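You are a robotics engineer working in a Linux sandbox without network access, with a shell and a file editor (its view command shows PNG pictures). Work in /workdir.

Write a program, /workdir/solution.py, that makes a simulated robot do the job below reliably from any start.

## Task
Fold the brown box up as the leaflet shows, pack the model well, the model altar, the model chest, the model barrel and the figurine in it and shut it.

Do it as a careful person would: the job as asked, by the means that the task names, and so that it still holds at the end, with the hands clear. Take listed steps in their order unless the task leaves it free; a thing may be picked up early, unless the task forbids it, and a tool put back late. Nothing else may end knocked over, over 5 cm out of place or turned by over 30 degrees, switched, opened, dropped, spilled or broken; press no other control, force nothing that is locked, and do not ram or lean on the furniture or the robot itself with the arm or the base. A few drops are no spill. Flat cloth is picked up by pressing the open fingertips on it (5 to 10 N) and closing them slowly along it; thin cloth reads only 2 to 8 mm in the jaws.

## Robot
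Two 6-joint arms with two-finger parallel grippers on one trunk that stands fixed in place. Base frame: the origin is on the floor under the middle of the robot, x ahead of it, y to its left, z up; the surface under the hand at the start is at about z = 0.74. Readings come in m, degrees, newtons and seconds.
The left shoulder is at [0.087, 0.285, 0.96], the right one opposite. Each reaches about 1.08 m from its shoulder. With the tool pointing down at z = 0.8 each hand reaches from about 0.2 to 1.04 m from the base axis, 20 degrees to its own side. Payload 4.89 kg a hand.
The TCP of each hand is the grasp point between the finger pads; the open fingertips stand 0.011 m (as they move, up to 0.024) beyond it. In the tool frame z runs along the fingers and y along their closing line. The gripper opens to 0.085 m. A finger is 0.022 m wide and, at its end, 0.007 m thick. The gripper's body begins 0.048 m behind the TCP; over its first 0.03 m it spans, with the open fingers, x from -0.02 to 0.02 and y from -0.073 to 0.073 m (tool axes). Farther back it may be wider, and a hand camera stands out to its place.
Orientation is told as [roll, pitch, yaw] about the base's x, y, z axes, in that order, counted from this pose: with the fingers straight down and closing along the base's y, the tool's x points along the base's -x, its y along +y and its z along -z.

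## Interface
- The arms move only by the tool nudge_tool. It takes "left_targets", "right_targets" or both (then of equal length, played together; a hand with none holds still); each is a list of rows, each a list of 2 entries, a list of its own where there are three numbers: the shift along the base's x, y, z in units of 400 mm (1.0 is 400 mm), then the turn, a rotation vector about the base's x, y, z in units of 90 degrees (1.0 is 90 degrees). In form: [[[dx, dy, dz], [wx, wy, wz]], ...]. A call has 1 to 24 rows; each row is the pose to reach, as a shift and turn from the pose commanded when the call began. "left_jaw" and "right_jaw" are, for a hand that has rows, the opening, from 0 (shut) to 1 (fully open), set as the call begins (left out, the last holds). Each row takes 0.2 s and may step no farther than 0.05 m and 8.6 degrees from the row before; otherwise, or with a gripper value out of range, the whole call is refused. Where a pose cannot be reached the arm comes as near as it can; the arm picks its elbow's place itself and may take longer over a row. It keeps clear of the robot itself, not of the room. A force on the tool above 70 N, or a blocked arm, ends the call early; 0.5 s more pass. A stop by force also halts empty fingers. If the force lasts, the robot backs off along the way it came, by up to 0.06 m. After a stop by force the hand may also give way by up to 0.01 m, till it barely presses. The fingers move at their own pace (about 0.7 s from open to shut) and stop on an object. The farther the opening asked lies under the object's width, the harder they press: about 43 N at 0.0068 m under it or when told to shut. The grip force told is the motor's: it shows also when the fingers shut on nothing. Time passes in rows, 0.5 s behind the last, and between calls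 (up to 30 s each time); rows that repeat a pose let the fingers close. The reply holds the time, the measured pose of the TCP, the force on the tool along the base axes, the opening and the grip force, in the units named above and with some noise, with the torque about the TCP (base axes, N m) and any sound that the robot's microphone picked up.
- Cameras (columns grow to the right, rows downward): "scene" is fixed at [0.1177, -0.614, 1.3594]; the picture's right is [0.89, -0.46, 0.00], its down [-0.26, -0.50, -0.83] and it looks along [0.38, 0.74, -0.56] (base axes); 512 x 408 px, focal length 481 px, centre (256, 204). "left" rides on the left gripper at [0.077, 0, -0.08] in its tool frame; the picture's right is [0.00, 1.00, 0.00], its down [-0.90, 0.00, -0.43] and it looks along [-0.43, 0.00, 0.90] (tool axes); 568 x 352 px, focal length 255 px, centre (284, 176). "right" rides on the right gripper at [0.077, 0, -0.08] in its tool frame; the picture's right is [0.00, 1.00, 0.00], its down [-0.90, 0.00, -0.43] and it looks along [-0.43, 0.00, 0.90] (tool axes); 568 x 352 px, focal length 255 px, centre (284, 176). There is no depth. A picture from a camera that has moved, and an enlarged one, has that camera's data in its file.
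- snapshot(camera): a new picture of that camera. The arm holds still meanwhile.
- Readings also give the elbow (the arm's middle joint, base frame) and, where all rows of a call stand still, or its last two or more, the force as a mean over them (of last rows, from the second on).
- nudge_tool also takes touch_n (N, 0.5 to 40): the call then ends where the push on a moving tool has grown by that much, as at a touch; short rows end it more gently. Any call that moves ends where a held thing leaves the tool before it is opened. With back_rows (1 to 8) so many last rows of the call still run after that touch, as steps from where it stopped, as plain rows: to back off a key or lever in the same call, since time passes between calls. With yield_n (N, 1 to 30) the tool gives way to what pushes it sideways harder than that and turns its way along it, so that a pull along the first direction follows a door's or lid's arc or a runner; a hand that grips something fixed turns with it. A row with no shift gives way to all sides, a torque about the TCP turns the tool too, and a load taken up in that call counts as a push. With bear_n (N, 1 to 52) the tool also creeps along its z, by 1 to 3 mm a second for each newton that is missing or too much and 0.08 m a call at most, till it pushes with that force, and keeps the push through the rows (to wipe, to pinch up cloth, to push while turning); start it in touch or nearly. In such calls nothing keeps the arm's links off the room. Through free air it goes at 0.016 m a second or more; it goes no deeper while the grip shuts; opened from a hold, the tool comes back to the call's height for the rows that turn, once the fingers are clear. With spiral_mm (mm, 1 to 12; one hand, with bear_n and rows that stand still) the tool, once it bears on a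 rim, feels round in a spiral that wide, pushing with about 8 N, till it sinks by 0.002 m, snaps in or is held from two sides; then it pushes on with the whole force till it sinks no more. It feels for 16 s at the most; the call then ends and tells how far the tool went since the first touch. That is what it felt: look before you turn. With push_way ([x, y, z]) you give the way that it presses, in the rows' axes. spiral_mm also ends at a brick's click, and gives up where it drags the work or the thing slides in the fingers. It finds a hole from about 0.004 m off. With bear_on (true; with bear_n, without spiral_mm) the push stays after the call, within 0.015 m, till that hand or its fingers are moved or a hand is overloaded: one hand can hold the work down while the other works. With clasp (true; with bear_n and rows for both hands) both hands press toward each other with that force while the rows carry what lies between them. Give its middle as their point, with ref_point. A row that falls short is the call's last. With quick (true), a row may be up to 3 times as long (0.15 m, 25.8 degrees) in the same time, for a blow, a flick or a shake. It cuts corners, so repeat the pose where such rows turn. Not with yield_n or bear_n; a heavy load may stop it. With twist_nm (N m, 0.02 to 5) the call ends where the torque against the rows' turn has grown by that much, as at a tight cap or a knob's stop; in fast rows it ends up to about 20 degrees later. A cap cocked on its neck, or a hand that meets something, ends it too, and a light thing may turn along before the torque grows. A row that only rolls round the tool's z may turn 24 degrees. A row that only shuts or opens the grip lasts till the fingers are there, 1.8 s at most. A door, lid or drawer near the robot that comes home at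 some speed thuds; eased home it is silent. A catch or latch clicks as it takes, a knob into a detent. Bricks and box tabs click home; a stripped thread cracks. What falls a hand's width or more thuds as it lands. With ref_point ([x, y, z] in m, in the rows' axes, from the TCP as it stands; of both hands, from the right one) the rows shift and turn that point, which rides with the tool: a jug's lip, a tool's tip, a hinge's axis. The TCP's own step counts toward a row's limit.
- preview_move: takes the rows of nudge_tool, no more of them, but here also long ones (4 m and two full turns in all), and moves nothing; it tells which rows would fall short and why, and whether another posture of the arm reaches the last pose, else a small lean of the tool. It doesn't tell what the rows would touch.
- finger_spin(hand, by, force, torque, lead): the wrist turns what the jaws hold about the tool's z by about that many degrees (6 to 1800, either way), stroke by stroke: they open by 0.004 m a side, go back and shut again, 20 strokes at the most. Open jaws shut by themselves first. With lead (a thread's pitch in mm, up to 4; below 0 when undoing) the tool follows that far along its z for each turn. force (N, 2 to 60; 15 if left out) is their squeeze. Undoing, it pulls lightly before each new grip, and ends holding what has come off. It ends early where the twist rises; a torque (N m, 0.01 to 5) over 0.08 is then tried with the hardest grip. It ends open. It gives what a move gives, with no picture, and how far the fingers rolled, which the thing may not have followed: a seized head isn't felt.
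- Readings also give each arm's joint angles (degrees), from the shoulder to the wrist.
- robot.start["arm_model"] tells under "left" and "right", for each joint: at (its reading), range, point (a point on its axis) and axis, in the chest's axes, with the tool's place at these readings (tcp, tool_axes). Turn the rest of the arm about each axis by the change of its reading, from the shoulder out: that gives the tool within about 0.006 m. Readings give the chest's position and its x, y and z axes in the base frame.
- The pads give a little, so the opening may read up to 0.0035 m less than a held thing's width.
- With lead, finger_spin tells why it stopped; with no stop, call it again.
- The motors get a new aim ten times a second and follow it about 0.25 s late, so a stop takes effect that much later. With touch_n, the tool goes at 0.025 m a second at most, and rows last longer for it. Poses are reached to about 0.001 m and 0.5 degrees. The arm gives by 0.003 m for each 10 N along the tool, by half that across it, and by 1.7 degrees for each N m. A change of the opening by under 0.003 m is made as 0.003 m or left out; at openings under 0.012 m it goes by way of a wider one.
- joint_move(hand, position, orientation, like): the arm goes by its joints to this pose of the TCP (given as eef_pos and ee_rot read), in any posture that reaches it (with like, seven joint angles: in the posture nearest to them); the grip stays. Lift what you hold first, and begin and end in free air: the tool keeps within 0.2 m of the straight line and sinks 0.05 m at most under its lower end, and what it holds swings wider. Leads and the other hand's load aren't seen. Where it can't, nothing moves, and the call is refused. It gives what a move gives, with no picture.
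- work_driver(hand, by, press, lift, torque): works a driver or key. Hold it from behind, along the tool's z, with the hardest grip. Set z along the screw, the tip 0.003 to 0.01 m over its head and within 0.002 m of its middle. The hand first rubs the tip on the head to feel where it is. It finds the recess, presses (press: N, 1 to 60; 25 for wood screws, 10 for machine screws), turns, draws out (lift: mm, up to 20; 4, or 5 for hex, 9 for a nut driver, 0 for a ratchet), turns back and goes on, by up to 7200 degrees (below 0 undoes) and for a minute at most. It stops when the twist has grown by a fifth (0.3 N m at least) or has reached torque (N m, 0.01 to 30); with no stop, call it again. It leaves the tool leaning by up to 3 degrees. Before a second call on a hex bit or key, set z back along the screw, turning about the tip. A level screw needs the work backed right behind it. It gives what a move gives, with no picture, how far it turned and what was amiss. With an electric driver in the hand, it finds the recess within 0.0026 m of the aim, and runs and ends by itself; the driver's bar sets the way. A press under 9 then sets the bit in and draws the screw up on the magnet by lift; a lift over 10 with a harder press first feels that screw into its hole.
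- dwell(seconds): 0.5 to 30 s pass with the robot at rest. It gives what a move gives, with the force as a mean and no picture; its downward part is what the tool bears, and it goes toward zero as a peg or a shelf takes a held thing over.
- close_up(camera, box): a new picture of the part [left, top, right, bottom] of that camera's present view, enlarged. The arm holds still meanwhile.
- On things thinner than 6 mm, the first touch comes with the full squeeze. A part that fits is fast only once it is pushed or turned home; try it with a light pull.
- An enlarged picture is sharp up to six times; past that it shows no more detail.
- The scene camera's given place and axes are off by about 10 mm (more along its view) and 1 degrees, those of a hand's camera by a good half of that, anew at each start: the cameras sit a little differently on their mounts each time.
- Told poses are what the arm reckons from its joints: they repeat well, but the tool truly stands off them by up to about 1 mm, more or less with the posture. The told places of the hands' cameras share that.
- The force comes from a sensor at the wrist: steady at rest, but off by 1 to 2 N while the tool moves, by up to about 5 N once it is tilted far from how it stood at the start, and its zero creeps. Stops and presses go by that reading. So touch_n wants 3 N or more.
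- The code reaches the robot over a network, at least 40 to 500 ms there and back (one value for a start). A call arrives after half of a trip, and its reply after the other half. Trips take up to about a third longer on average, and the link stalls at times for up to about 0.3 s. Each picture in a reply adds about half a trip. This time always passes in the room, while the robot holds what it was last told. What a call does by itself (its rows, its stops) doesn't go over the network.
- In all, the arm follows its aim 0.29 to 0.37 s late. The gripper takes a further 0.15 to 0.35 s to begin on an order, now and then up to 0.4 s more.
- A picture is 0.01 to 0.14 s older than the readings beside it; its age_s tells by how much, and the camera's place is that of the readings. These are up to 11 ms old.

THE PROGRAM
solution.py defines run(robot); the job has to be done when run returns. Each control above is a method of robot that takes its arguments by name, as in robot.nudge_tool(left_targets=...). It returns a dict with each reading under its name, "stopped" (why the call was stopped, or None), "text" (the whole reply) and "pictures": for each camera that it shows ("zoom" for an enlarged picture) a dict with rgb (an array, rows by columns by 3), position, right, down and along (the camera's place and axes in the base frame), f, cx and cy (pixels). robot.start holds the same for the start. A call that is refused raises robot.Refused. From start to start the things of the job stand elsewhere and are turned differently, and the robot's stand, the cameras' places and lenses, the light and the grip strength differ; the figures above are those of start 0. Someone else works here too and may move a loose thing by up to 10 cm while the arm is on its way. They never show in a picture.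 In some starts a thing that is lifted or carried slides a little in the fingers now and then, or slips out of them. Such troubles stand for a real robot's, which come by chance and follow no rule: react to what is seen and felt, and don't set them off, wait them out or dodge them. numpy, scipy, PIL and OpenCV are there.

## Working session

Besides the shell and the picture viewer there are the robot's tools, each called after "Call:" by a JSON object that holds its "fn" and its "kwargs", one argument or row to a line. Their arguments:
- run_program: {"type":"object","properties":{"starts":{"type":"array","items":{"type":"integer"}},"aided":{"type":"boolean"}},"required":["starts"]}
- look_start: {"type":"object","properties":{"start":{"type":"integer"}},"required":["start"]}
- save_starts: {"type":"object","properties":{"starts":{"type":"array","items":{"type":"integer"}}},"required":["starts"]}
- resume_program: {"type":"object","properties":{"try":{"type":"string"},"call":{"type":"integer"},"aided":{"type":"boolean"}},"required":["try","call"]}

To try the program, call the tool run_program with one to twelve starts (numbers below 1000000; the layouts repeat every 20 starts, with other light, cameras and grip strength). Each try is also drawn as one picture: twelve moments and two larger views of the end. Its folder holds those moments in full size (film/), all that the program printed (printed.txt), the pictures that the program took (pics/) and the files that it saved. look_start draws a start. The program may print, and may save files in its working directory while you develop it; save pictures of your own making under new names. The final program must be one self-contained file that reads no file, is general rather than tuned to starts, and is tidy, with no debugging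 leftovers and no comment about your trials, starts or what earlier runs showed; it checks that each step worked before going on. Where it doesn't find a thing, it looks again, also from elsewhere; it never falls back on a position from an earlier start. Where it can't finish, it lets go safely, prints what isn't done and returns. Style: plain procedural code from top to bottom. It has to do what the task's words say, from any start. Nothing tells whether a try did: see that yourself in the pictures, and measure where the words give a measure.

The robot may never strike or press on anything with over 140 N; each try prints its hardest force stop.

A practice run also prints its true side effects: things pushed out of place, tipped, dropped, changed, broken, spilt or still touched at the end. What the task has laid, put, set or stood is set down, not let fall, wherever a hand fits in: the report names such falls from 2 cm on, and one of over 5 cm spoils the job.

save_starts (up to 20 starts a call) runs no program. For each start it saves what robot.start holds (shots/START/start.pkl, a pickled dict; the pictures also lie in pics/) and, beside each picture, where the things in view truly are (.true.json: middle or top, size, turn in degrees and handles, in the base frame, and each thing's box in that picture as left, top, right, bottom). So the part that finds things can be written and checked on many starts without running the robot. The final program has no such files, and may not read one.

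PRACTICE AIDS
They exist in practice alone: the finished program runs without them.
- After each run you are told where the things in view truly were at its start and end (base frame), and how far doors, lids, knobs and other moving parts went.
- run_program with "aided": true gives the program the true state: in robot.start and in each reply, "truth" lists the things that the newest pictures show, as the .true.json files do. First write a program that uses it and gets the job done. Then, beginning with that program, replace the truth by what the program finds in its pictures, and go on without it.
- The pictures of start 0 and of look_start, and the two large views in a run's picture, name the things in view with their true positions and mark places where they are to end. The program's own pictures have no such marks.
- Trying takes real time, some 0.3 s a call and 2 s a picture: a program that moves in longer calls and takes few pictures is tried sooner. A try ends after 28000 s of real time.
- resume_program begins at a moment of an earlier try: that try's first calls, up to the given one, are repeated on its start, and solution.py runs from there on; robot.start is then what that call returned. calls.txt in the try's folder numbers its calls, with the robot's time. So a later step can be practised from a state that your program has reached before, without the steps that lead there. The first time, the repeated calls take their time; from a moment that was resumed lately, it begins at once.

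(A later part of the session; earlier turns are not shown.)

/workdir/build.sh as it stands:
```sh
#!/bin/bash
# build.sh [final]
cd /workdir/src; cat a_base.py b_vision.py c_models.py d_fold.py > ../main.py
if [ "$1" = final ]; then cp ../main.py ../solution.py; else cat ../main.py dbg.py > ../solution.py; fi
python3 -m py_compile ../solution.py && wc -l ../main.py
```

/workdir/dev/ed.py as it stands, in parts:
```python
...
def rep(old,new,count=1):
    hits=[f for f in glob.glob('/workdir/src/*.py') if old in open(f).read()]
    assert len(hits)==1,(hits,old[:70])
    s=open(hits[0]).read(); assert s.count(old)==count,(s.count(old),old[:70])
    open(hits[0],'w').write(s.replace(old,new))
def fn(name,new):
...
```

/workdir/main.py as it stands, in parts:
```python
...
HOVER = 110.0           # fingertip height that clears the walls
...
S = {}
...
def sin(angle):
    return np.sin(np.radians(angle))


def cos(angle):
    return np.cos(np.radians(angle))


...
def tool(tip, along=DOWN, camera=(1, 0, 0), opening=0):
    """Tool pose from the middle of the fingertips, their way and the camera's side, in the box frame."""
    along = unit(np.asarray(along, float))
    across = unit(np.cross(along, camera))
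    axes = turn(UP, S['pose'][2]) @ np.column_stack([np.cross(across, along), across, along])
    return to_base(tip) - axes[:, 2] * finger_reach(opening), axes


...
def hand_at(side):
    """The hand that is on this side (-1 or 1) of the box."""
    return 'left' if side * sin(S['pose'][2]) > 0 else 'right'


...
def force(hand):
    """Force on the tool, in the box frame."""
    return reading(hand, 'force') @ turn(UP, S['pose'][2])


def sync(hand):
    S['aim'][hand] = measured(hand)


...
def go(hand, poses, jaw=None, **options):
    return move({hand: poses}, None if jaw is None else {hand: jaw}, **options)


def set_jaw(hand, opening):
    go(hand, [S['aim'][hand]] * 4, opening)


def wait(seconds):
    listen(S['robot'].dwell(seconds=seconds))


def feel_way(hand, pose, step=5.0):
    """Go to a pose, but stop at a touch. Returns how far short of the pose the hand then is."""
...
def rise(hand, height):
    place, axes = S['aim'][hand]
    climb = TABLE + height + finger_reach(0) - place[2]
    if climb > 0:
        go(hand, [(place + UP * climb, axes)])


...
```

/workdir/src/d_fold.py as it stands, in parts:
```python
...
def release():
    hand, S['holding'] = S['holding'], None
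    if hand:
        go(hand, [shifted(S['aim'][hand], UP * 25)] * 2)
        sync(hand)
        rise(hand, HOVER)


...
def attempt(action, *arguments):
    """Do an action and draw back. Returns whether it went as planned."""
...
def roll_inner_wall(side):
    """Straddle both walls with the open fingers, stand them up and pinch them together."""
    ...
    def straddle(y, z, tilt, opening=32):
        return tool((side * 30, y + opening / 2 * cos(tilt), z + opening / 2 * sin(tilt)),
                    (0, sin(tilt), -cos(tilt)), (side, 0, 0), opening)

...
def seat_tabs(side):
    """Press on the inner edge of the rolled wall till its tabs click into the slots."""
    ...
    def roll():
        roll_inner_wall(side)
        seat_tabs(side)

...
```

```bash
cd /workdir; cat src/a_base.py; cat src/d_fold.py
```

```text
"""Fold the brown box, pack the five models into it and shut it.

Lengths are in mm and angles in degrees. The box frame has its origin on the table under the middle
of the box's floor, with X to the right side, Y towards the lid and Z up. A box pose is (x, y, yaw)
in the base frame. A tool pose is (place, axes); its heading is 0 with the camera towards the robot.
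"""
import re

import cv2
import numpy as np
from scipy.ndimage import map_coordinates
from scipy.optimize import least_squares
from scipy.spatial.transform import Rotation

HANDS = ('left', 'right')
SIDE_OF = {'left': 1, 'right': -1}
SIDE_NAME = {-1: 'left', 1: 'right'}
TABLE = 740.0
CARD = 2.4
FULL_OPENING = 85.0
UP = np.array([0.0, 0.0, 1.0])
DOWN = -UP
TOOL_DOWN = np.diag([-1.0, 1.0, -1.0])
HOVER = 110.0           # fingertip height that clears the walls
CRUISE = 180.0          # fingertip height that clears the raised lid
CREASE_TIME = 8.0       # a crease is held so long, to take its set
CREASE_SET = 0.59       # share of the bend that a crease keeps
CARD_COLOUR = np.array([1.195, 1.0, 0.725])
FRONT_CREASES = ('front wall', 'wall top', 'inner wall')
TRIES = 4

# Model: width, length, height and its place in the box.
MODELS = {
    'figurine': (23, 23, 26, (13, -2)),
    'model well': (35, 35, 18, (-31, -20)),
    'model altar': (23, 38, 21, (-33, 24)),
    'model chest': (22, 32, 22, (37, 28)),
    'model barrel': (24, 24, 24, (38, -28)),
}

# Map of the table, seen from above.
CELL = 2.0
CORNER = np.array([200.0, -560.0])
GRID = CORNER + CELL * np.stack(np.indices((400, 540)), -1)

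S = {}


class Mishap(Exception):
    """A move did not go as planned; its step can be tried again."""


class Unfinished(Exception):
    """A step could not be done."""


# ---------------------------------------------------------------- geometry

def sin(angle):
    return np.sin(np.radians(angle))


def cos(angle):
    return np.cos(np.radians(angle))


def turn(axis, angle=1.0):
    return Rotation.from_rotvec(np.radians(angle) * np.asarray(axis, float)).as_matrix()


def unit(vector):
    return vector / np.linalg.norm(vector, axis=-1, keepdims=True)


def wrap(angle):
    return (angle + 180) % 360 - 180


def to_base(points, pose=None):
    x, y, yaw = S['pose'] if pose is None else pose
    return np.asarray(points, float) @ turn(UP, yaw).T + (x, y, TABLE)


def to_box(places, pose=None):
    """X and Y in the box frame of places on the table."""
    x, y, yaw = S['pose'] if pose is None else pose
    return (np.asarray(places, float)[..., :2] - (x, y)) @ turn(UP, yaw)[:2, :2]


def blank_panels():
    """Each panel of the blank: its parent, a point of its hinge, its outward way, its outline."""
    def both(half):
        return half + [(-x, y) for x, y in half[::-1]]

    panels = {
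        'floor': (None, (0, 0), (0, 1), both([(76.2, -60.6), (76.2, 60.6)])),
        'front wall': ('floor', (0, -60.6), (0, -1), both([(77, -109.5), (77, -60.6)])),
        'wall top': ('front wall', (0, -109.5), (0, -1), both([(74, -114.8), (77, -109.5)])),
        'inner wall': ('wall top', (0, -114.8), (0, -1), both([
            (24, -162.2), (26, -164.6), (57, -164.6), (59, -162.2), (70.9, -162.2), (73.7, -114.8)])),
        'back wall': ('floor', (0, 60.6), (0, 1), both([(77, 60.6), (77, 109)])),
        'lid': ('back wall', (0, 109), (0, 1), both([(72.2, 109), (72.2, 221.6)])),
        'lid flap': ('lid', (0, 221.6), (0, 1), both([(67.5, 221.6), (55.9, 262)])),
    }
    for side, name in SIDE_NAME.items():
        for part, parent, hinge, outward, outline in (
            ('side', 'floor', (76.2, 0), (1, 0), [(76.2, -57.8), (124.7, -57.8), (124.7, 57.8), (76.2, 57.8)]),
            ('front ear', f'{name} side', (0, -57.8), (0, -1),
             [(78, -57.8), (78, -118.1), (113.3, -118.1), (123.1, -98), (123.1, -57.8)]),
            ('back ear', f'{name} side', (0, 57.8), (0, 1),
             [(78, 57.8), (78, 112), (112.9, 112), (123.1, 92.5), (123.1, 57.8)]),
            ('lid wing', 'lid', (72.2, 0), (1, 0),
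             [(72.2, 115), (80.5, 116.5), (88.3, 121.3), (96.4, 130), (104.6, 142.3), (113.3, 160),
              (113.2, 200), (72.2, 216)]),
        ):
            flip = np.array([side, 1])
            panels[f'{name} {part}'] = (parent, hinge * flip, outward * flip, outline * flip)
    return panels


def edge_marks(outline):
    """Points along an outline: on the lower face, on the upper face, and a step farther on."""
    corners = np.column_stack([outline, np.zeros(len(outline))])
    marks = []
    for start, end in zip(corners, np.roll(corners, -1, 0)):
        for distance in np.arange(3, np.linalg.norm(end - start) - 2.9, 3):
            point = start + unit(end - start) * distance
            marks.append((point, point + CARD * UP, point + unit(end - start)))
    return np.array(marks)


PANELS = blank_panels()
OUTLINES = {name: np.column_stack([panel[3], np.full(len(panel[3]), CARD / 2)]) for name, panel in PANELS.items()}
MARKS = {name: edge_marks(panel[3]) for name, panel in PANELS.items()}


def folded(points, pose=None, angles=None):
    """Where the points of each panel of the flat blank are on the folded box, in the base frame."""
    x, y, yaw = S['pose'] if pose is None else pose
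    angles = S['angles'] if angles is None else angles
    frames = {None: (turn(UP, yaw), np.array([x, y, TABLE]))}
    for name, (parent, hinge, outward, _) in PANELS.items():
        axes, origin = frames[parent]
        if name in angles:
            bend = turn((outward[1], -outward[0], 0), angles[name])
            pivot = np.array([*hinge, CARD / 2])
            axes, origin = axes @ bend, origin + axes @ (pivot - bend @ pivot)
        frames[name] = axes, origin
    return [points[name] @ frames[name][0].T + frames[name][1] for name in PANELS]


def finger_reach(opening):
    """How far the fingertips stand beyond the TCP."""
    return np.sqrt(57.5 ** 2 - (opening / 2 - 5.7) ** 2) - 33.2


def tool(tip, along=DOWN, camera=(1, 0, 0), opening=0):
    """Tool pose from the middle of the fingertips, their way and the camera's side, in the box frame."""
    along = unit(np.asarray(along, float))
    across = unit(np.cross(along, camera))
    axes = turn(UP, S['pose'][2]) @ np.column_stack([np.cross(across, along), across, along])
    return to_base(tip) - axes[:, 2] * finger_reach(opening), axes


def upright(place, height, heading=0.0, opening=0):
    """Tool pose with the fingers straight down, their tips so high over a place on the table."""
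    return np.array([*place[:2], TABLE + height + finger_reach(opening)]), turn(UP, heading) @ TOOL_DOWN


def shifted(pose, shift):
    return pose[0] + shift, pose[1]


def hand_at(side):
    """The hand that is on this side (-1 or 1) of the box."""
    return 'left' if side * sin(S['pose'][2]) > 0 else 'right'


def nearer_side():
    """The side of the box whose hand has the shorter way."""
    return 1 if hand_at(1) == ('left' if S['pose'][1] > 0 else 'right') else -1


# ---------------------------------------------------------------- motion

def reading(hand, name):
    return np.array(S['reply'][f'{hand}_{name}'])


def measured(hand):
    axes = Rotation.from_euler('xyz', reading(hand, 'ee_rot'), degrees=True).as_matrix() @ TOOL_DOWN
    return reading(hand, 'eef_pos') * 1000, axes


def gap(hand):
    return float(reading(hand, 'opening')) * 1000


def force(hand):
    """Force on the tool, in the box frame."""
    return reading(hand, 'force') @ turn(UP, S['pose'][2])


def sync(hand):
    S['aim'][hand] = measured(hand)


def wrist_heading(hand, heading):
    """The heading within the range that this wrist can turn through."""
    middle = -20 * SIDE_OF[hand]
    return wrap(heading - middle) + middle


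def twist_and_tilt(hand, start, end):
    first, last = (wrist_heading(hand, np.degrees(np.arctan2(-axes[1, 0], -axes[0, 0]))) for _, axes in (start, end))
    tilt = Rotation.from_matrix(turn(UP, first - last) @ end[1] @ start[1].T).as_rotvec(degrees=True)
    return last - first, tilt


def split_into_rows(paths, step, swing):
    """Cut the hands' paths into rows of equal number that are short enough."""
    rows = {hand: [S['aim'][hand]] for hand in paths}
    for index in range(max(map(len, paths.values()))):
        legs = {}
        for hand, path in paths.items():
            start, end = rows[hand][-1], path[min(index, len(path) - 1)]
            legs[hand] = (start, end[0] - start[0], *twist_and_tilt(hand, start, end))
        size = max(max(np.linalg.norm(shift) / step, (abs(twist) + np.linalg.norm(tilt)) / swing)
                   for _, shift, twist, tilt in legs.values())
        count = max(1, int(np.ceil(size - 1e-6)))
        for hand, (start, shift, twist, tilt) in legs.items():
            rows[hand] += [(start[0] + shift * share, turn(UP, twist * share) @ turn(tilt, share) @ start[1])
                           for share in np.arange(1, count + 1) / count]
    return {hand: poses[1:] for hand, poses in rows.items()}


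def listen(reply):
    S['reply'] = reply
    S['clicks'] += sum(line.count('click') for line in reply['text'].splitlines() if 'heard' in line)


def move(paths, jaws=None, step=40.0, swing=8.0, **options):
    """Lead the hands through their poses. Returns True where a touch that was asked for ended it."""
    rows = split_into_rows(paths, step, swing)
    while any(rows.values()):
        call = dict(options)
        for hand, poses in rows.items():
            place, axes = S['aim'][hand]
            call[f'{hand}_targets'] = [
                [((p - place) / 400).tolist(), (Rotation.from_matrix(q @ axes.T).as_rotvec(degrees=True) / 90).tolist()]
                for p, q in poses[:24]]
            if jaws and hand in jaws:
                call[f'{hand}_jaw'] = float(np.clip(jaws[hand] / FULL_OPENING, 0, 1))
        listen(S['robot'].nudge_tool(**call))
        stop, text = S['reply']['stopped'], S['reply']['text']
        short = 'out of reach' in text or 'passed its limit' in text
        for hand, poses in rows.items():
            S['aim'][hand] = measured(hand) if stop or short or 'bear_n' in options else poses[:24][-1]
        if short:
            raise Mishap('a pose is out of reach')
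        if not stop:
            rows = {hand: poses[24:] for hand, poses in rows.items()}
        elif 'left the tool' in stop and not S['carrying']:
            # The fingers only brushed the card, so the path goes on.
            row = int(re.search(r'stopped in row (\d+)', text).group(1))
            rows = split_into_rows({hand: poses[row - 1:] for hand, poses in rows.items()}, step, swing)
        elif 'as much as was asked' in stop:
            return True
        else:
            raise Mishap(stop)
    return False


def go(hand, poses, jaw=None, **options):
    return move({hand: poses}, None if jaw is None else {hand: jaw}, **options)


def set_jaw(hand, opening):
    go(hand, [S['aim'][hand]] * 4, opening)


def wait(seconds):
    listen(S['robot'].dwell(seconds=seconds))


def feel_way(hand, pose, step=5.0):
    """Go to a pose, but stop at a touch. Returns how far short of the pose the hand then is."""
    free = reading(hand, 'force')
    for _ in range(6):
        if not go(hand, [pose], step=step, touch_n=5):
            return 0.0
        if np.linalg.norm(reading(hand, 'force') - free) > 2.5:
            break
    return np.linalg.norm(measured(hand)[0] - pose[0])


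def approach(hand, pose, jaw, lead=HOVER):
    """Come to a pose along the fingers, feeling for anything that is in the way."""
    go(hand, [shifted(pose, -pose[1][:, 2] * lead), shifted(pose, -pose[1][:, 2] * 50)], jaw)
    sync(hand)
    if feel_way(hand, pose) > 2:
        raise Mishap('something is in the way of the fingers')


def rise(hand, height):
    place, axes = S['aim'][hand]
    climb = TABLE + height + finger_reach(0) - place[2]
    if climb > 0:
        go(hand, [(place + UP * climb, axes)])


def lookout(hand):
    """A pose over the box from which this hand's camera sees all of it."""
    corners = np.concatenate(folded(OUTLINES))
    x, y = np.clip((corners.min(0) + corners.max(0))[:2] / 2, (400, -150), (650, 150))
    side = SIDE_OF[hand]
    place, axes = upright((x, y + 130 * side), 210, -90 * side)
    return place, turn((-side, 0, 0), 15) @ axes


def stand_off(hand):
    go(hand, [upright((480, 370 * SIDE_OF[hand]), 270)])


# ---------------------------------------------------------------- placing the box

# Rectangles in the box frame (low X, high X, low Y, high Y) that the box and the fingers need.
BLANK_ZONES = [(-125, 125, -119, 113)]
BODY_ZONES = [(-88, 88, -166, 114), (-114, 114, 114, 222), (-68, 68, 222, 263)]
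FRONT_ZONES = [(-45, 45, -190, -160)]
LID_ZONES = [(-143, 143, 166, 194), (-35, 35, 260, 286)]


def plan_pose(start, yaw, room, on_mat, farthest, zones=()):
    """The best pose with this yaw: near the start, in easy reach and with few models in its zones.

    room lists points of the box with the room that they need, on_mat those that the mat must bear.
    """
    places = GRID[::2, ::2].reshape(-1, 2)
    x, y = places.T
    cost = 0.03 * np.linalg.norm(places - start[:2], axis=1) + 0.2 * np.maximum(abs(y) - 70, 0)
    cost += 0.5 * np.maximum(x - farthest, 0) + 0.2 * np.maximum(470 - x, 0)
    for *point, radius in room:
        cost += np.maximum(radius - sample(S['room'], cell_of(places + to_base((*point, 0), (0, 0, yaw))[:2])), 0)
    for point in on_mat:
        cost += 2 * np.maximum(S['near'] - x - to_base((*point, 0), (0, 0, yaw))[0], 0)
    for name, model in S['models'].items():
        if zones:
            distance = zone_distance([((0, 0, yaw), zone) for zone in zones], model[:2] - places)
            cost += 3 * (distance < MODELS[name][1] / 2 + 9)
    return np.array([*places[cost.argmin()], yaw])


def pair(x, y, *more):
    return [(-x, y, *more), (x, y, *more)]


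def plan_work():
    """Poses of the box for the ears and the front, for the wings and the flap, and for packing."""
    yaw = 90.0 * np.sign(S['pose'][2])
    body = [(0, 0, 150), *pair(60, 255, 15), *pair(100, 180, 30), *pair(80, 90, 60)]
    front = plan_pose(S['pose'], yaw, [*body, *pair(20, -174, 50), *pair(80, -90, 60)],
                      [(0, -192), (0, 150)], 580, BODY_ZONES + FRONT_ZONES)
    lid = plan_pose(front, yaw, [*body, *pair(129, 180, 35), *pair(20, 274, 28)],
                    [(0, -80), (0, 292)], 540 if yaw < 0 else 740, BODY_ZONES + LID_ZONES)
    packing = plan_pose(lid, yaw, body, [(0, -80), (0, 130)], 580, BODY_ZONES)
    return front, lid, packing


def poses_between(start, end):
    return [start + np.append((end - start)[:2], wrap(end[2] - start[2])) * share for share in np.linspace(0, 1, 9)]


def zones_on_the_way(start, end, zones):
    """What the box sweeps over between two poses, and the zones that it needs at the second."""
    return [(pose, zone) for pose in poses_between(start, end) for zone in BODY_ZONES] + [(end, zone) for zone in zones]


def slide(goal, side):
< truncated lines 380-478 >
...h * sin(a) - slack, radius)) for a in range(34, 91, 8)]
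       + [over(a) for a in np.linspace(98, bend, 8)], step=8)
    wait(CREASE_TIME)
    go(hand, [over(a) for a in np.linspace(bend, 90, 4)] + [at(length / 2 + 3, radius + 3), at(length / 2 + 3, HOVER)])


def recover(mishap):
    """Let go of whatever is held and draw both hands back."""
    print('Trying again:', mishap)
    carrier, S['carrying'] = S['carrying'], None
    for hand in HANDS:
        if hand == S['holding']:
            continue
        try:
            place, axes = S['aim'][hand]
            if hand == carrier and gap(hand) > 5:
                feel_way(hand, (np.array([*place[:2], TABLE + 28]), axes))
            if 1 < gap(hand) < 45:
                set_jaw(hand, gap(hand) + 10)
            if place[2] < TABLE + CRUISE:
                go(hand, [shifted(S['aim'][hand], -axes[:, 2] * 60)], step=15)
                sync(hand)
                rise(hand, CRUISE)
        except Mishap as trouble:
            print('While drawing back:', trouble)
    release()


def attempt(action, *arguments):
    """Do an action and draw back. Returns whether it went as planned."""
    try:
        action(*arguments)
        release()
        return True
    except Mishap as mishap:
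        recover(mishap)
        return False


def fold_panel(name, side, holding, hinge, outward, length, bend, least):
    """Fold a panel with the hand on this side till it stays at the least angle or more."""
    def action():
        hold(-side, *holding)
        bend_panel(hand_at(side), name, hinge, outward, length, bend, np.array([side, 0, 0]))

    for _ in range(TRIES):
        done = attempt(action)
        inspect({name: CREASE_SET * bend if done else S['angles'].get(name, 0)})
        if S['angles'][name] >= least:
            return
        if done and S['angles'][name] > least - 15:
            bend += 5
        if S['angles'][name] < 4:
            del S['angles'][name]
    raise Unfinished(f'the {name} does not stay up')


def fold_sides(later):
    for side in (-1, 1):
        def finger_zone(y):
            return [(S['pose'], (*sorted((side * 125, side * 153)), y - 13, y + 13))]

        places = np.array([model[:2] for model in S['models'].values()])
        y = max((0, -15, 15, -30, 30, -42, 42), key=lambda y: min(zone_distance(finger_zone(y), places).min(), 30))
        clear_zones(finger_zone(y), later)
        fold_panel(f'{SIDE_NAME[side]} side', side, (-side * 25, 0.7 * y), (side * 76.2, y), (side, 0), 48.5, 147, 78)


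def swing_ear(side, end):
    """Pinch an ear and swing it round its crease, far in and back to square."""
    hand, name = hand_at(side), f'{SIDE_NAME[side]} {"back" if end > 0 else "front"} ear'
    hold(-side, -side * 25, 0)
    slope = 86
    upward, inward = np.array([side * cos(slope), 0, sin(slope)]), np.array([-side * sin(slope), 0, cos(slope)])
    hinge = np.array([side * 76.2, end * 57.8, CARD / 2])

    def grip(angle):
        way = np.array([0, end, 0]) * cos(angle) + inward * sin(angle)
        return tool(hinge + upward * 28 + way * (40 if end > 0 else 43), -upward, -way)

    start = S['angles'].get(name, 0)
    approach(hand, grip(start), 30)
    set_jaw(hand, 0)
    for angles in ([start], np.linspace(start, 148, 21)):
        go(hand, [grip(angle) for angle in angles])
        if not 1 < gap(hand) < 5:
            raise Mishap(f'the {name} is not between the fingers')
    wait(CREASE_TIME)
    go(hand, [grip(angle) for angle in np.linspace(148, 88, 9)])
    set_jaw(hand, 17)
    S['angles'][name] = 87
    go(hand, [shifted(grip(88), -grip(88)[1][:, 2] * 80)])


def fold_ears():
    for side in (1, -1):
        for end in (-1, 1):
            name = f'{SIDE_NAME[side]} {"back" if end > 0 else "front"} ear'
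            for _ in range(TRIES):
                if attempt(swing_ear, side, end):
                    break
                inspect({name: S['angles'].get(name, 0)})
            else:
                raise Unfinished(f'the {name} could not be folded in')
    inspect({f'{name} side': 84 for name in SIDE_NAME.values()})


def on_inner_wall(front, top, inner, distance, off=0.8):
    """Y and Z of a point so far along the inner wall and off its middle, for these angles of the creases."""
    whole = front + top + inner
    return (-60.6 - 48.9 * cos(front) - 5.3 * cos(front + top) - distance * cos(whole) - off * sin(whole),
            CARD / 2 + 48.9 * sin(front) + 5.3 * sin(front + top) + distance * sin(whole) - off * cos(whole))


def hold_for_front(side):
    if not S['holding']:
        hold(-side, -side * 22, 15, 10, 20)
    return hand_at(side)


def raise_front(side):
    """Pry the inner wall up, get under it and push the front wall upright by it."""
    hand = hold_for_front(side)
    at = beside((side * 10, 0), (0, -1), np.array([side, 0, 0]))

    def push(y, z):
        return at(-y, z)

    if S['angles'].get('inner wall', 0) + S['angles'].get('wall top', 0) < 18:
        pry_up(hand, lambda distance, height: at(112 + distance, height), (0, -1), 49.5)
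        go(hand, [push(-168, 2.5)], step=15)
    else:
        approach(hand, push(-168, 2.5), 0)
    rising = ((0, 2, 21), (0, 2, 21), (0, 4, 28), (2, 7, 33), (10, 9, 35), (20, 10, 35), (30, 10, 35), (40, 10, 35),
              (50, 10, 35))
    go(hand, [push(*np.add(on_inner_wall(*angles, 46.2), (1, -17))) for angles in rising]
       + [push(*on_inner_wall(front, 10, 38, 29)) for front in (60, 70, 80, 86)], step=8)
    go(hand, [push(-75, 78), push(-135, 70), push(-135, HOVER + 20)], step=20)


def crease_wall_top(side):
    """Pinch the inner wall and bend it over the lowered front wall, to crease the strip between them."""
    hand = hold_for_front(side)

    def grip(angles):
        whole = sum(angles)
        return tool((side * 40, *on_inner_wall(*angles, 27, 0)), (-side * 0.25, cos(whole), -sin(whole)), (side, 0, 0))

    start = [S['angles'][name] for name in FRONT_CREASES]
    approach(hand, grip(start), 36, 70)
    set_jaw(hand, 0)
    for end, seconds in (((20, 30, 88), CREASE_TIME), ((58, 14, 62), 4), ((38, 10, 58), 0.5)):
        if not 1 < gap(hand) < 5:
            raise Mishap('the inner wall is not between the fingers')
        go(hand, [grip(angles) for angles in np.linspace(start, end, 7)], step=5, swing=5)
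        wait(seconds)
        start = end
    set_jaw(hand, 30)
    go(hand, [shifted(grip(start), -grip(start)[1][:, 2] * 70)])


def roll_inner_wall(side):
    """Straddle both walls with the open fingers, stand them up and pinch them together."""
    hand = hold_for_front(side)

    def straddle(y, z, tilt, opening=32):
        return tool((side * 30, y + opening / 2 * cos(tilt), z + opening / 2 * sin(tilt)),
                    (0, sin(tilt), -cos(tilt)), (side, 0, 0), opening)

    go(hand, [straddle(-145, HOVER + 10, 35), straddle(-145, 40, 35)], 32, step=20)
    for place in ((-124, 38, 35), (-100, 44, 35), (-86, 44, 35), (-71, 38, 35), (-62, 32, 35), (-62, 27, 20), (-62, 22, 8)):
        go(hand, [straddle(*place)], step=5, swing=3)
    for opening, jaw in ((20, 20), (12, 12), (7, 0)):
        go(hand, [straddle(-61.3, 18, 0, opening)] * 3, jaw, step=20)
    if not 4 < gap(hand) < 16:
        raise Mishap('the two walls are not between the fingers')
    for height in (16, 14, 12, 10, 8, 6, 4):
        go(hand, [straddle(-61.3, height, 0, 7)] * 2)
        if force(hand)[2] > 30:
            break
    wait(4)
    set_jaw(hand, 25)
    rise(hand, 70)


def seat_tabs(side):
    """Press on the inner edge of the rolled wall till its tabs click into the slots."""
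    hand = hold_for_front(side)
    for y in (-52, -50.5, -53.5):
        if S['clicks']:
            break
        go(hand, [tool((side * 30, y, 70), camera=(side, 0, 0))] * 4, 0)
        sync(hand)
        for height in (54, 50, 48, 46, 44):
            go(hand, [tool((side * 30, y, height), camera=(side, 0, 0))] * 2, step=3)
            if force(hand)[2] > 15:
                break
        rise(hand, 70)
    rise(hand, HOVER)


def fold_front():
    side = nearer_side()
    S['clicks'] = 0

    def roll():
        roll_inner_wall(side)
        seat_tabs(side)

    for _ in range(3 * TRIES):
        front, top, inner = (S['angles'].get(name, 0) for name in FRONT_CREASES)
        if S['clicks'] and front > 82:
            return
        if front + top + inner < 50:
            done, expected = attempt(raise_front, side), (40, 7, 20)
        elif top + inner < 55:
            done, expected = attempt(crease_wall_top, side), (38, 8, 58)
        else:
            done, expected = attempt(roll), (90, 87, 92)
        inspect(dict(zip(FRONT_CREASES, expected if done else (front, top, inner))))
    raise Unfinished('the front wall is not locked')


def fold_wings_and_flap():
    for side in (1, -1):
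        fold_panel(f'{SIDE_NAME[side]} lid wing', side, (-side * 25, 165), (side * 72.2, 180), (side, 0), 41, 152, 86)
    side = nearer_side()
    fold_panel('lid flap', side, (-side * 22, 140, 10, -20), (side * 20, 221.6), (0, 1), 40.4, 100, 52)


def on_lid(wall, lid, along, off):
    """Y and Z of a point so far along the lid and so far off its inner face."""
    return np.array([60.6 + 48.4 * cos(wall) + along * cos(wall + lid) - off * sin(wall + lid),
                     CARD / 2 + 48.4 * sin(wall) + along * sin(wall + lid) + off * cos(wall + lid)])


def swing_back_wall(side):
    """Pinch a wing and swing the lid up by it, which creases the back wall."""
    hand = hand_at(side)
    hold(-side, -side * 25, -12)

    def grip(angle):
        tilt = angle - 32
        return tool((side * 72.2, *on_lid(angle, 0, 58, 20)), (0, sin(tilt), -cos(tilt)), (0, -cos(tilt), -sin(tilt)))

    start = S['angles'].get('back wall', 0)
    approach(hand, grip(start), 25, 90)
    set_jaw(hand, 0)
    if not 1 < gap(hand) < 5:
        raise Mishap('the wing is not between the fingers')
    go(hand, [grip(angle) for angle in np.linspace(start, 88, 14)])
    wait(CREASE_TIME)
    go(hand, [grip(angle) for angle in (85, 78, 70, 62, 54)])
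    set_jaw(hand, 25)
    go(hand, [shifted(grip(54), -grip(54)[1][:, 2] * 70)])
    rise(hand, CRUISE)


def raise_back_wall():
    for _ in range(TRIES):
        done = attempt(swing_back_wall, nearer_side())
        inspect({'back wall': 42 if done else S['angles'].get('back wall', 0)})
        if S['angles']['back wall'] > 33:
            return
    raise Unfinished('the back wall does not stay up')


# ---------------------------------------------------------------- shutting

def tuck_lid():
    """The left hand folds the lid over and backs the back wall; the right one guides the flap in."""
    opening, facing = 80, (-1, 0, 0)

    def guide(y, z):
        return tool((0, y, z), (0, sin(45), -cos(45)), facing)

    def at_rim(distance):
        return guide(-62.8 - distance, 49.5 + distance)

    def push(point, tilt, outer):
        middle = np.add(point, np.array([cos(tilt), -sin(tilt)]) * (opening / 2 + 7 * outer))
        return tool((0, *middle), (0, -sin(tilt), -cos(tilt)), facing, opening)

    def span(lid):
        """One fingertip on the lid at this angle, the other behind the back wall."""
        tilts = np.arange(0, 45, 0.05)
        y, z = 62.3 - opening * cos(tilts), 40 + opening * sin(tilts)
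        best = abs((y - 60.6) * cos(lid) + (z - 49.6) * sin(lid) - CARD / 2).argmin()
        return push((y[best], z[best]), tilts[best], False)

    def check(limit):
        if np.linalg.norm(force('left')) > limit:
            raise Mishap('the lid jams')

    behind = push((245, 195), 32, True)
    move({'right': [at_rim(60)], 'left': [behind]}, {'right': 0, 'left': opening})
    for hand in HANDS:
        sync(hand)
    if feel_way('right', at_rim(0)) > 3:
        raise Mishap('something is in the way at the front rim')
    go('left', [push((186, 100), 32, True)]
       + [push(on_lid(wall, 2, 92, -CARD / 2), 32, True) for wall in (45, 53, 61, 69, 77, 85)], step=25)
    check(5)
    for stage in (((4, 90), (10, 88), (16, 85), (24, 82), (32, 80)), ((40, 78), (48, 76), (56, 75))):
        go('left', [push(on_lid(89.5, lid, along, -CARD / 2), 32, 90 - lid > 32) for lid, along in stage], step=8)
        check(7)
    go('left', [span(62)] * 2, step=4)
    go('right', [at_rim(20), guide(-92, 78), guide(-82, 78)], step=8)
    go('left', [span(65)] * 2, step=4)
    go('right', [guide(y, z) for y, z in ((-77, 73), (-69, 68), (-63, 65), (-58, 63), (-53, 63), (-49, 63))], step=3)
    move({'left': [span(lid) for lid in (68, 71, 74)],
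          'right': [guide(y, z) for y, z in ((-50, 61), (-51.5, 59), (-53, 58))]}, step=2, swing=1.5)
    go('right', [guide(-80, 70)], step=6)
    for lid in (78, 83, 87, 90, 92):
        go('left', [span(lid)], step=3, swing=2)
        if np.linalg.norm(force('left')) > 14:
            break
    wait(CREASE_TIME)
    go('left', [span(80)], swing=2)
    go('left', [shifted(span(80), turn(UP, S['pose'][2]) @ (0, 4, 60))], step=10)
    for hand in HANDS:
        rise(hand, CRUISE)


def shut_lid():
    for _ in range(TRIES):
        bring(plan_pose(S['pose'], 0.0, [(0, 0, 135), (0, -100, 50)], pair(115, 0), 560), -1)
        done = attempt(tuck_lid)
        wait(CREASE_TIME)
        inspect({'back wall': 88, 'lid': 94, 'lid flap': 86} if done else {'back wall': 48, 'lid': 30, 'lid flap': 62})
        if S['angles']['back wall'] > 82 and S['angles']['back wall'] + S['angles']['lid'] > 175:
            return
    raise Unfinished('the lid does not stay shut')


# ---------------------------------------------------------------- the job

def prepare(goal, zones):
    """Clear the way and slide the box to the pose for the next steps."""
    survey()
    clear_zones(zones_on_the_way(S['pose'], goal, zones))
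    bring(goal)


def run(robot):
    S.clear()
    S.update(robot=robot, reply=robot.start, angles={}, models={}, holding=None, carrying=None, clicks=0)
    S['aim'] = {hand: measured(hand) for hand in HANDS}
    S['gains'] = {hand: np.ones(3) for hand in HANDS}
    to_do = ['fold the box', 'pack the models', 'shut the box']
    try:
        find_blank()
        survey()
        front, lid, packing = plan_work()
        sweep = (zones_on_the_way(S['pose'], front, FRONT_ZONES) + zones_on_the_way(front, lid, LID_ZONES)
                 + zones_on_the_way(lid, packing, []))
        kept_free = sweep + [(S['pose'], (-153, 153, -119, 113))]
        clear_zones(sweep, kept_free)
        inspect()
        fold_sides(kept_free)
        prepare(front, FRONT_ZONES)
        fold_ears()
        fold_front()
        prepare(lid, LID_ZONES)
        fold_wings_and_flap()
        bring(packing)
        raise_back_wall()
        to_do.pop(0)
        pack_models()
        to_do.pop(0)
        inspect()
        shut_lid()
        print('The box is folded, packed and shut.')
    except (Unfinished, Mishap, robot.Refused) as trouble:
        recover(trouble)
        print(f'Stopped, as {trouble}. Not done: {", ".join(to_do)}.')
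```

```bash
cd /workdir; sed -n 58,165p src/d_fold.py
```

```text
    stand_off(HANDS[hand == 'left'])
    wall = 76.2 + 30 * cos(S['angles'][f'{SIDE_NAME[side]} side'])
    to_robot = (0, np.sign(S['pose'][2]), 0)

    def grip():
        return tool((side * wall, -15, 29), camera=to_robot)

    go(hand, [shifted(grip(), UP * CRUISE)], 24)
    approach(hand, grip(), 24)
    set_jaw(hand, 0)
    if not 1 < gap(hand) < 5:
        raise Mishap('the side wall is not between the fingers')
    path = []
    for S['pose'] in poses_between(S['pose'], goal):
        path.append(shifted(grip(), UP * 0.7))
    go(hand, path, step=10, swing=5)
    set_jaw(hand, 22)
    rise(hand, CRUISE)


def bring(goal, side=None):
    """Have the box at this pose."""
    for _ in range(TRIES):
        if np.linalg.norm((S['pose'] - goal)[:2]) < 7 and abs(wrap(S['pose'][2] - goal[2])) < 3:
            return
        try:
            slide(goal, side or nearer_side())
        except Mishap as mishap:
            recover(mishap)
        inspect()
    raise Unfinished('the box could not be slid into place')


# ---------------------------------------------------------------- folding

def hold(side, x, y, lean=20, back=0):
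    """Press the box down with the hand on this side, leaning away, and look at it with the other."""
    hand, other = hand_at(side), hand_at(-side)
    along = (-side * sin(lean), -sin(back) / cos(back), -cos(lean))
    facing = (0, np.sign(back), 0) if back else (side, 0, 0)
    axes = tool((0, 0, 0), along, facing)[1]
    height = CARD + 11 * abs(axes[2, 0]) + 7 * abs(axes[2, 1])
    go(other, [lookout(other)])
    go(hand, [tool((x, y, HOVER), along, facing), tool((x, y, 55), along, facing)], 0)
    if feel_way(hand, tool((x, y, height + 3), along, facing)) > 2:
        raise Mishap('something is in the way of the holding hand')
    S['holding'] = hand
    go(hand, [S['aim'][hand]] * 6, bear_n=25, bear_on=True, push_way=[0, 0, -1])
    before = S['pose']
    if not locate([take_picture(other)]) or np.linalg.norm((S['pose'] - before)[:2]) > 10:
        raise Mishap('the box is not where it was')


def release():
    hand, S['holding'] = S['holding'], None
    if hand:
        go(hand, [shifted(S['aim'][hand], UP * 25)] * 2)
        sync(hand)
        rise(hand, HOVER)


def beside(hinge, outward, facing):
    """Poses of the shut fingers outside a panel, by their distance from its hinge and their height."""
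    hinge, outward = np.array([*hinge, 0.0]), np.array([*outward, 0.0])
    half = 11 if abs(outward @ facing) > 0.5 else 7
    return lambda distance, height: tool(hinge + outward * (distance + half) + UP * height, camera=facing)


def pry_up(hand, at, outward, length):
    """Raise a flat panel by friction: press its edge towards its hinge and follow its arc."""
    for squeeze in (3.5, 5.0, 6.5):
        approach(hand, at(length + 5, 5), 0)
        radius = length - squeeze
        go(hand, [at(length + 5, -2.5)] * 2 + [at(radius, -3.5)] * 2, step=4)
        go(hand, [at(radius * cos(a), radius * sin(a) - 1.5) for a in (3, 7, 12, 18, 24, 30, 36, 42, 48, 54, 60)])
        lifted = force(hand)[:2] @ outward > 2.5
        go(hand, [at(length / 2 + 12, radius * sin(60)), at(length + 5, length / 2 + 3)], step=15)
        if lifted:
            return
    raise Mishap('the edge slips off the fingertips')


def bend_panel(hand, name, hinge, outward, length, bend, facing):
    """Bend a flat panel up and beyond, hold it there and let it spring back."""
    at = beside(hinge, outward, facing)
    if S['angles'].get(name, 0) < 18:
        pry_up(hand, at, outward, length)
        go(hand, [at(length + 5, 2.5)], step=15)
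    else:
        approach(hand, at(length + 5, 2.5), 0)
    radius, slack = length - 11, length * sin(26) - 2.5

    def over(angle):
        return at(radius * cos(angle) + CARD / 2 * sin(angle), radius * sin(angle) + CARD / 2 * (1 - cos(angle)))

    go(hand, [at(length * cos(26) - 1, 2.5)] * 2
       + [at(length * cos(a) - 1, min(length * sin(a) - slack, radius)) for a in range(34, 91, 8)]
       + [over(a) for a in np.linspace(98, bend, 8)], step=8)
    wait(CREASE_TIME)
    go(hand, [over(a) for a in np.linspace(bend, 90, 4)] + [at(length / 2 + 3, radius + 3), at(length / 2 + 3, HOVER)])


def recover(mishap):
    """Let go of whatever is held and draw both hands back."""
    print('Trying again:', mishap)
    carrier, S['carrying'] = S['carrying'], None
    for hand in HANDS:
        if hand == S['holding']:
```

```bash
cd /workdir; cat dev/e9.py | sed -n '/def front2/,$p' | head -70; ls runs | tail -20; ls dev; cat src/dbg.py
```

```text
def front2(s=1):
    h=hand_at(s); P=lambda y,z: pose((s*30,y-7,z),DOWN,(s,0,0))
    move({h:[P(-120,54)]+[P(*chain(f,8,30,13)) for f in (45,55,65,75,85,90)]},step=0.008); rep('up',h)
    for seq in (((20,32),(35,35)),((50,40),)):
        move({h:[P(*chain(90,a,b,13)) for a,b in seq]},step=0.004); rep('over',h)
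    for y,z in ((-31,48),(-31,43),(-31,37),(-31,31)):
        move({h:P(y,z)},step=0.004); rep('down',h)
    snap(h); S['r']=S['robot'].dwell(seconds=6); rep('held',h)
    move({h:[P(-31,55),P(-50,75),P(-110,90)]},step=0.02); rep('rel',h); snap(h)
def front3(s=1):
    h=hand_at(s)
    O=lambda y,z,t,w: pose((s*30,y+w/2*cs(t),z+w/2*sn(t)),(0,sn(t),-cs(t)),(s,0,0),off=(0,0,tipz(w)))
    w=32
    move({h:[O(-125,62,35,w)]*3},jaw={h:w/85})
    for y,z,t in ((-111,52,35),(-86,44,35),(-71,38,35),(-62,32,35),(-62,27,20),(-62,22,8)):
        move({h:O(y,z,t,w)},step=0.006,turn=4); rep('in %.1f'%(S['r'][h+'_opening']*1000),h)
    snap(h)
    for w in (20,12,7):
        move({h:[O(-62,18,0,w)]*3},jaw={h:w/85 if w>7 else 0},step=0.02); rep('close %.1f'%(S['r'][h+'_opening']*1000),h)
    snap(h)
    move({h:[S['cmd'][h]]*4},jaw={h:0.3}); rep('open',h)
    move({h:O(-62,110,0,7)}); snap(h); rep('end',h)
def run(robot):
    init(robot); S['r']=dict(S['r']); 
    snap('right'); box_from_truth(); S['c'][0]=0.6015
    S['always']=('front wall','wall top','inner wall'); front2(); front3()
019_start4
020_start4
021_start4
022_start4
023_start4
024_start4
025_start4
026_start4
027_start4
028_start4
029_start4
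030_start4
031_start4
032_start4
033_start4
034_start0
034_start4
035_start4
036_start4
037_start4
cal0.py
cal1.py
col.py
e1.py
e10.py
e11.py
e12.py
e13.py
e14.py
e15.py
e2.py
e3.py
e4.py
e5.py
e6.py
e7.py
e8.py
e9.py
ed.py
fold2.py
geo.py
ik.py
lay.py
lib0.py
mont.py
off.py
ortho.py
res.py
slide.py
steps.py


# ======================= DEV ONLY
import sys as _sys, time as _time, pickle as _pickle, traceback as _tb
np.set_printoptions(precision=1, suppress=True, linewidth=220)
_L = []
_T = {'seen': {}, 'truth': {}, 'n': 0, 'pic': 0}
def _log(*a): _L.append(' '.join(str(x) for x in a))
def _ab(n): return ''.join(w[0] for w in n.split())
class _Robot:
    def __init__(s, r): s.r = r; s.start = r.start; s.Refused = r.Refused
    def __getattr__(s, k):
        def f(**a):
            x = getattr(s.r, k)(**a); _T['n'] += 1
            if 'truth' in x: _T['truth'] = {t['name'].replace('brown box ', ''): t for t in x['truth']}
            if k in ('nudge_tool', 'dwell'):
                fr = _sys._getframe(1); names = []
                while fr and len(names) < 2:
                    if fr.f_code.co_name not in ('move', 'go', 'wait', '<lambda>', 'action', 'attempt', 'w'): names.append(fr.f_code.co_name)
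                    fr = fr.f_back
                line = f"  {_T['n']} t{x['time']:.0f} {'<'.join(names)}"
                for h in HANDS:
                    if (h + '_targets' in a or k == 'dwell') and 'pose' in S:
                        Q = Rotation.from_euler('xyz', x[h + '_ee_rot'], degrees=True).as_matrix() @ TOOL_DOWN
                        p = np.array(x[h + '_eef_pos']) * 1000 + Q[:, 2] * finger_reach(x[h + '_opening'] * 1000)
                        line += ' %s(%.1f %.1f %.1f)' % (h[0], *to_box(p), p[2] - TABLE) + ' F(%.0f %.0f %.0f)' % tuple(np.array(x[h + '_force']) @ turn(UP, S['pose'][2])) + ' o%.1f' % (x[h + '_opening'] * 1000)
                for n, t in sorted(_T['truth'].items()):
                    if 'now' in t and abs(t['now'] - _T['seen'].get(n, 0)) > 2.5: _T['seen'][n] = t['now']; line += ' %s:%.0f' % (_ab(n), t['now'])
                ex = [l[:150] for l in x['text'].split('\n') if l and not l.startswith(('time', 'left_', 'right_', 'chest', 'left joints', 'right joints')) and 'stops so far' not in l]
                ex = ['TOUCH' if 'as much as was asked' in e else e for e in ex]
                _log(line + (' >>' + '|'.join(ex) if ex else ''))
            return x
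        return f
def _state():
    s = 'pose %s' % S['pose'] + ' ' + ' '.join('%s:%.0f' % (_ab(n), a) + ('/%.0f' % _T['truth'][n]['now'] if n in _T['truth'] else '') for n, a in S['angles'].items())
    b = _T['truth'].get('brown box')
    return s + (' true %s %s' % (np.array(b['centre'][:2]) * 1000, b['yaw']) if b else '')
def _wrap(name, after):
    g = globals()[name]
    def w(*a, **k):
        r = g(*a, **k); after(a, r); return r
    globals()[name] = w
def _models():
    o = ''
    for n, m in S['models'].items():
        o += ' %s%s' % (n.split()[-1], m[:2]) + ('e%s' % (m[:2] - np.array(_T['truth'][n]['centre'][:2]) * 1000) if n in _T['truth'] else '')
    return o
_ST = {}
import copy as _copy
def _keep(): _ST[_T['n']] = _copy.deepcopy({k: v for k, v in S.items() if k not in ('robot', 'reply', 'room', 'tall')})
_wrap('inspect', lambda a, r: _keep())
_wrap('survey', lambda a, r: _keep())
_wrap('locate', lambda a, r: _log('LOCATE', _T['n'], len(a[0]), r, _T.get('agree'), _state()))
_wrap('fit_edges', lambda a, r: _T.update(agree=r))
_wrap('find_blank', lambda a, r: _log('CALIB', _T['agree'], _state(), {h: m.round(2).tolist() for h, m in S['mounts'].items()}, 'near', S['near']))
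_wrap('spot_models', lambda a, r: _log('MODELS', r, _models()))
_wrap('measure_model', lambda a, r: _log('MEASURE', _T['n'], a[1], r, [(np.array(t['centre']) * 1000, t['yaw'], t['tilt']) for n, t in _T['truth'].items() if n == a[1]]))
_wrap('plan_work', lambda a, r: _log('PLAN', r))
_wrap('parking_place', lambda a, r: _log('PARK', a[1], r))
_rec = recover
def recover(m): _log('MISHAP', _T['n'], m); _rec(m)
_run = run
def run(robot):
    t = _time.time()
    try:
        if '_RESUME' in globals():
            import zlib, base64
            S.clear(); S.update(_pickle.loads(zlib.decompress(base64.b64decode(_RESUME)))); S['room'] = S['room'].astype('f4')
            _T['n'] = _CALL; S.update(robot=_Robot(robot), reply=robot.start)
            try: exec(_CODE, globals())
            except (Unfinished, Mishap) as e: _log('STOPPED', e); print('STOPPED', e)
        else: _run(_Robot(robot))
    except Exception: _log(_tb.format_exc()); print(_tb.format_exc()[-600:])
    _log('END', _state(), _models(), 'real %.0f' % (_time.time() - t))
    open('log.txt', 'w').write('\n'.join(_L) + '\n')
    _pickle.dump((_ST, np.uint8(np.clip(S['room'], 0, 255)), S['tall']), open('state.pkl', 'wb'))
```

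```bash
cd /workdir; cat > /tmp/p.py <<'EOF'
import sys; sys.path.insert(0,'/workdir/dev')
from ed import *
rep('''    for height in (16, 14, 12, 10, 8, 6, 4):
        go(hand, [straddle(-61.3, height, 0, 7)] * 2)
        if force(hand)[2] > 30:
            break
    wait(4)
    set_jaw(hand, 25)
    rise(hand, 70)
''','''    release()
    press_ridge(-side)
    set_jaw(hand, 25)
    rise(hand, HOVER)
''')
rep("return tool((side * 30, y + opening / 2","return tool((side * 40, y + opening / 2")
fn('seat_tabs','''def press_ridge(side):
    """Press on the ridge of the rolled wall till its tabs click into the slots."""
    hand = hand_at(side)

    def over(height):
        return tool((side * 38, -54, height), (-side * sin(12), 0, -cos(12)), (side, 0, 0))

    go(hand, [over(HOVER), over(75)], 0)
    sync(hand)
    feel_way(hand, over(57))
    for push in (15, 25, 35, 45):
        go(hand, [S['aim'][hand]] * 8, bear_n=push, push_way=[0, 0, -1])
        if S['clicks'] > 1:
            break
    go(hand, [over(HOVER)])
''')
rep('''    def roll():
        roll_inner_wall(side)
        seat_tabs(side)

''','')
rep("attempt(roll), (90","attempt(roll_inner_wall, side), (90")
EOF
python3 /tmp/p.py; python3 dev/res.py 036 209 'front,lid,packing=np.array([588.,-48,-90]),np.array([540.,-60,-90]),np.array([540.,-60,-90])
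fold_front(); prepare(lid, LID_ZONES); fold_wings_and_flap(); bring(packing); raise_back_wall(); pack_models(); inspect(); shut_lid()'; cat dev/res.py; cat dev/ed.py
```

```text
1349 ../main.py
# res.py RUN CALL 'code'  : build solution.py that resumes with the state saved at that call
import sys,glob,pickle,zlib,base64,os
os.system('/workdir/build.sh')
d=glob.glob('/workdir/runs/'+sys.argv[1]+'*')[0]; st,room,tall=pickle.load(open(d+'/state.pkl','rb'))
if len(sys.argv)<3: print(list(st)); sys.exit()
s=dict(st[int(sys.argv[2])],room=room,tall=tall)
open('/workdir/solution.py','a').write('\n_RESUME=%r\n_CALL=%s\n_CODE=%r\n'%(base64.b64encode(zlib.compress(pickle.dumps(s))).decode(),sys.argv[2],sys.argv[3]))
import glob
def rep(old,new,count=1):
    hits=[f for f in glob.glob('/workdir/src/*.py') if old in open(f).read()]
    assert len(hits)==1,(hits,old[:70])
    s=open(hits[0]).read(); assert s.count(old)==count,(s.count(old),old[:70])
    open(hits[0],'w').write(s.replace(old,new))
def fn(name,new):
    import re
    for f in glob.glob('/workdir/src/[a-d]_*.py'):
        s=open(f).read(); m=re.search(r'^def %s\(.*?(?=\n\n\n\S|\n*\Z)'%name,s,re.S|re.M)
        if m:
            if new: s=s[:m.start()]+new.strip('\n')+s[m.end():]
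            else: s=s[:m.start()]+s[m.end():].lstrip('\n')
            open(f,'w').write(s); return
    raise KeyError(name)
```

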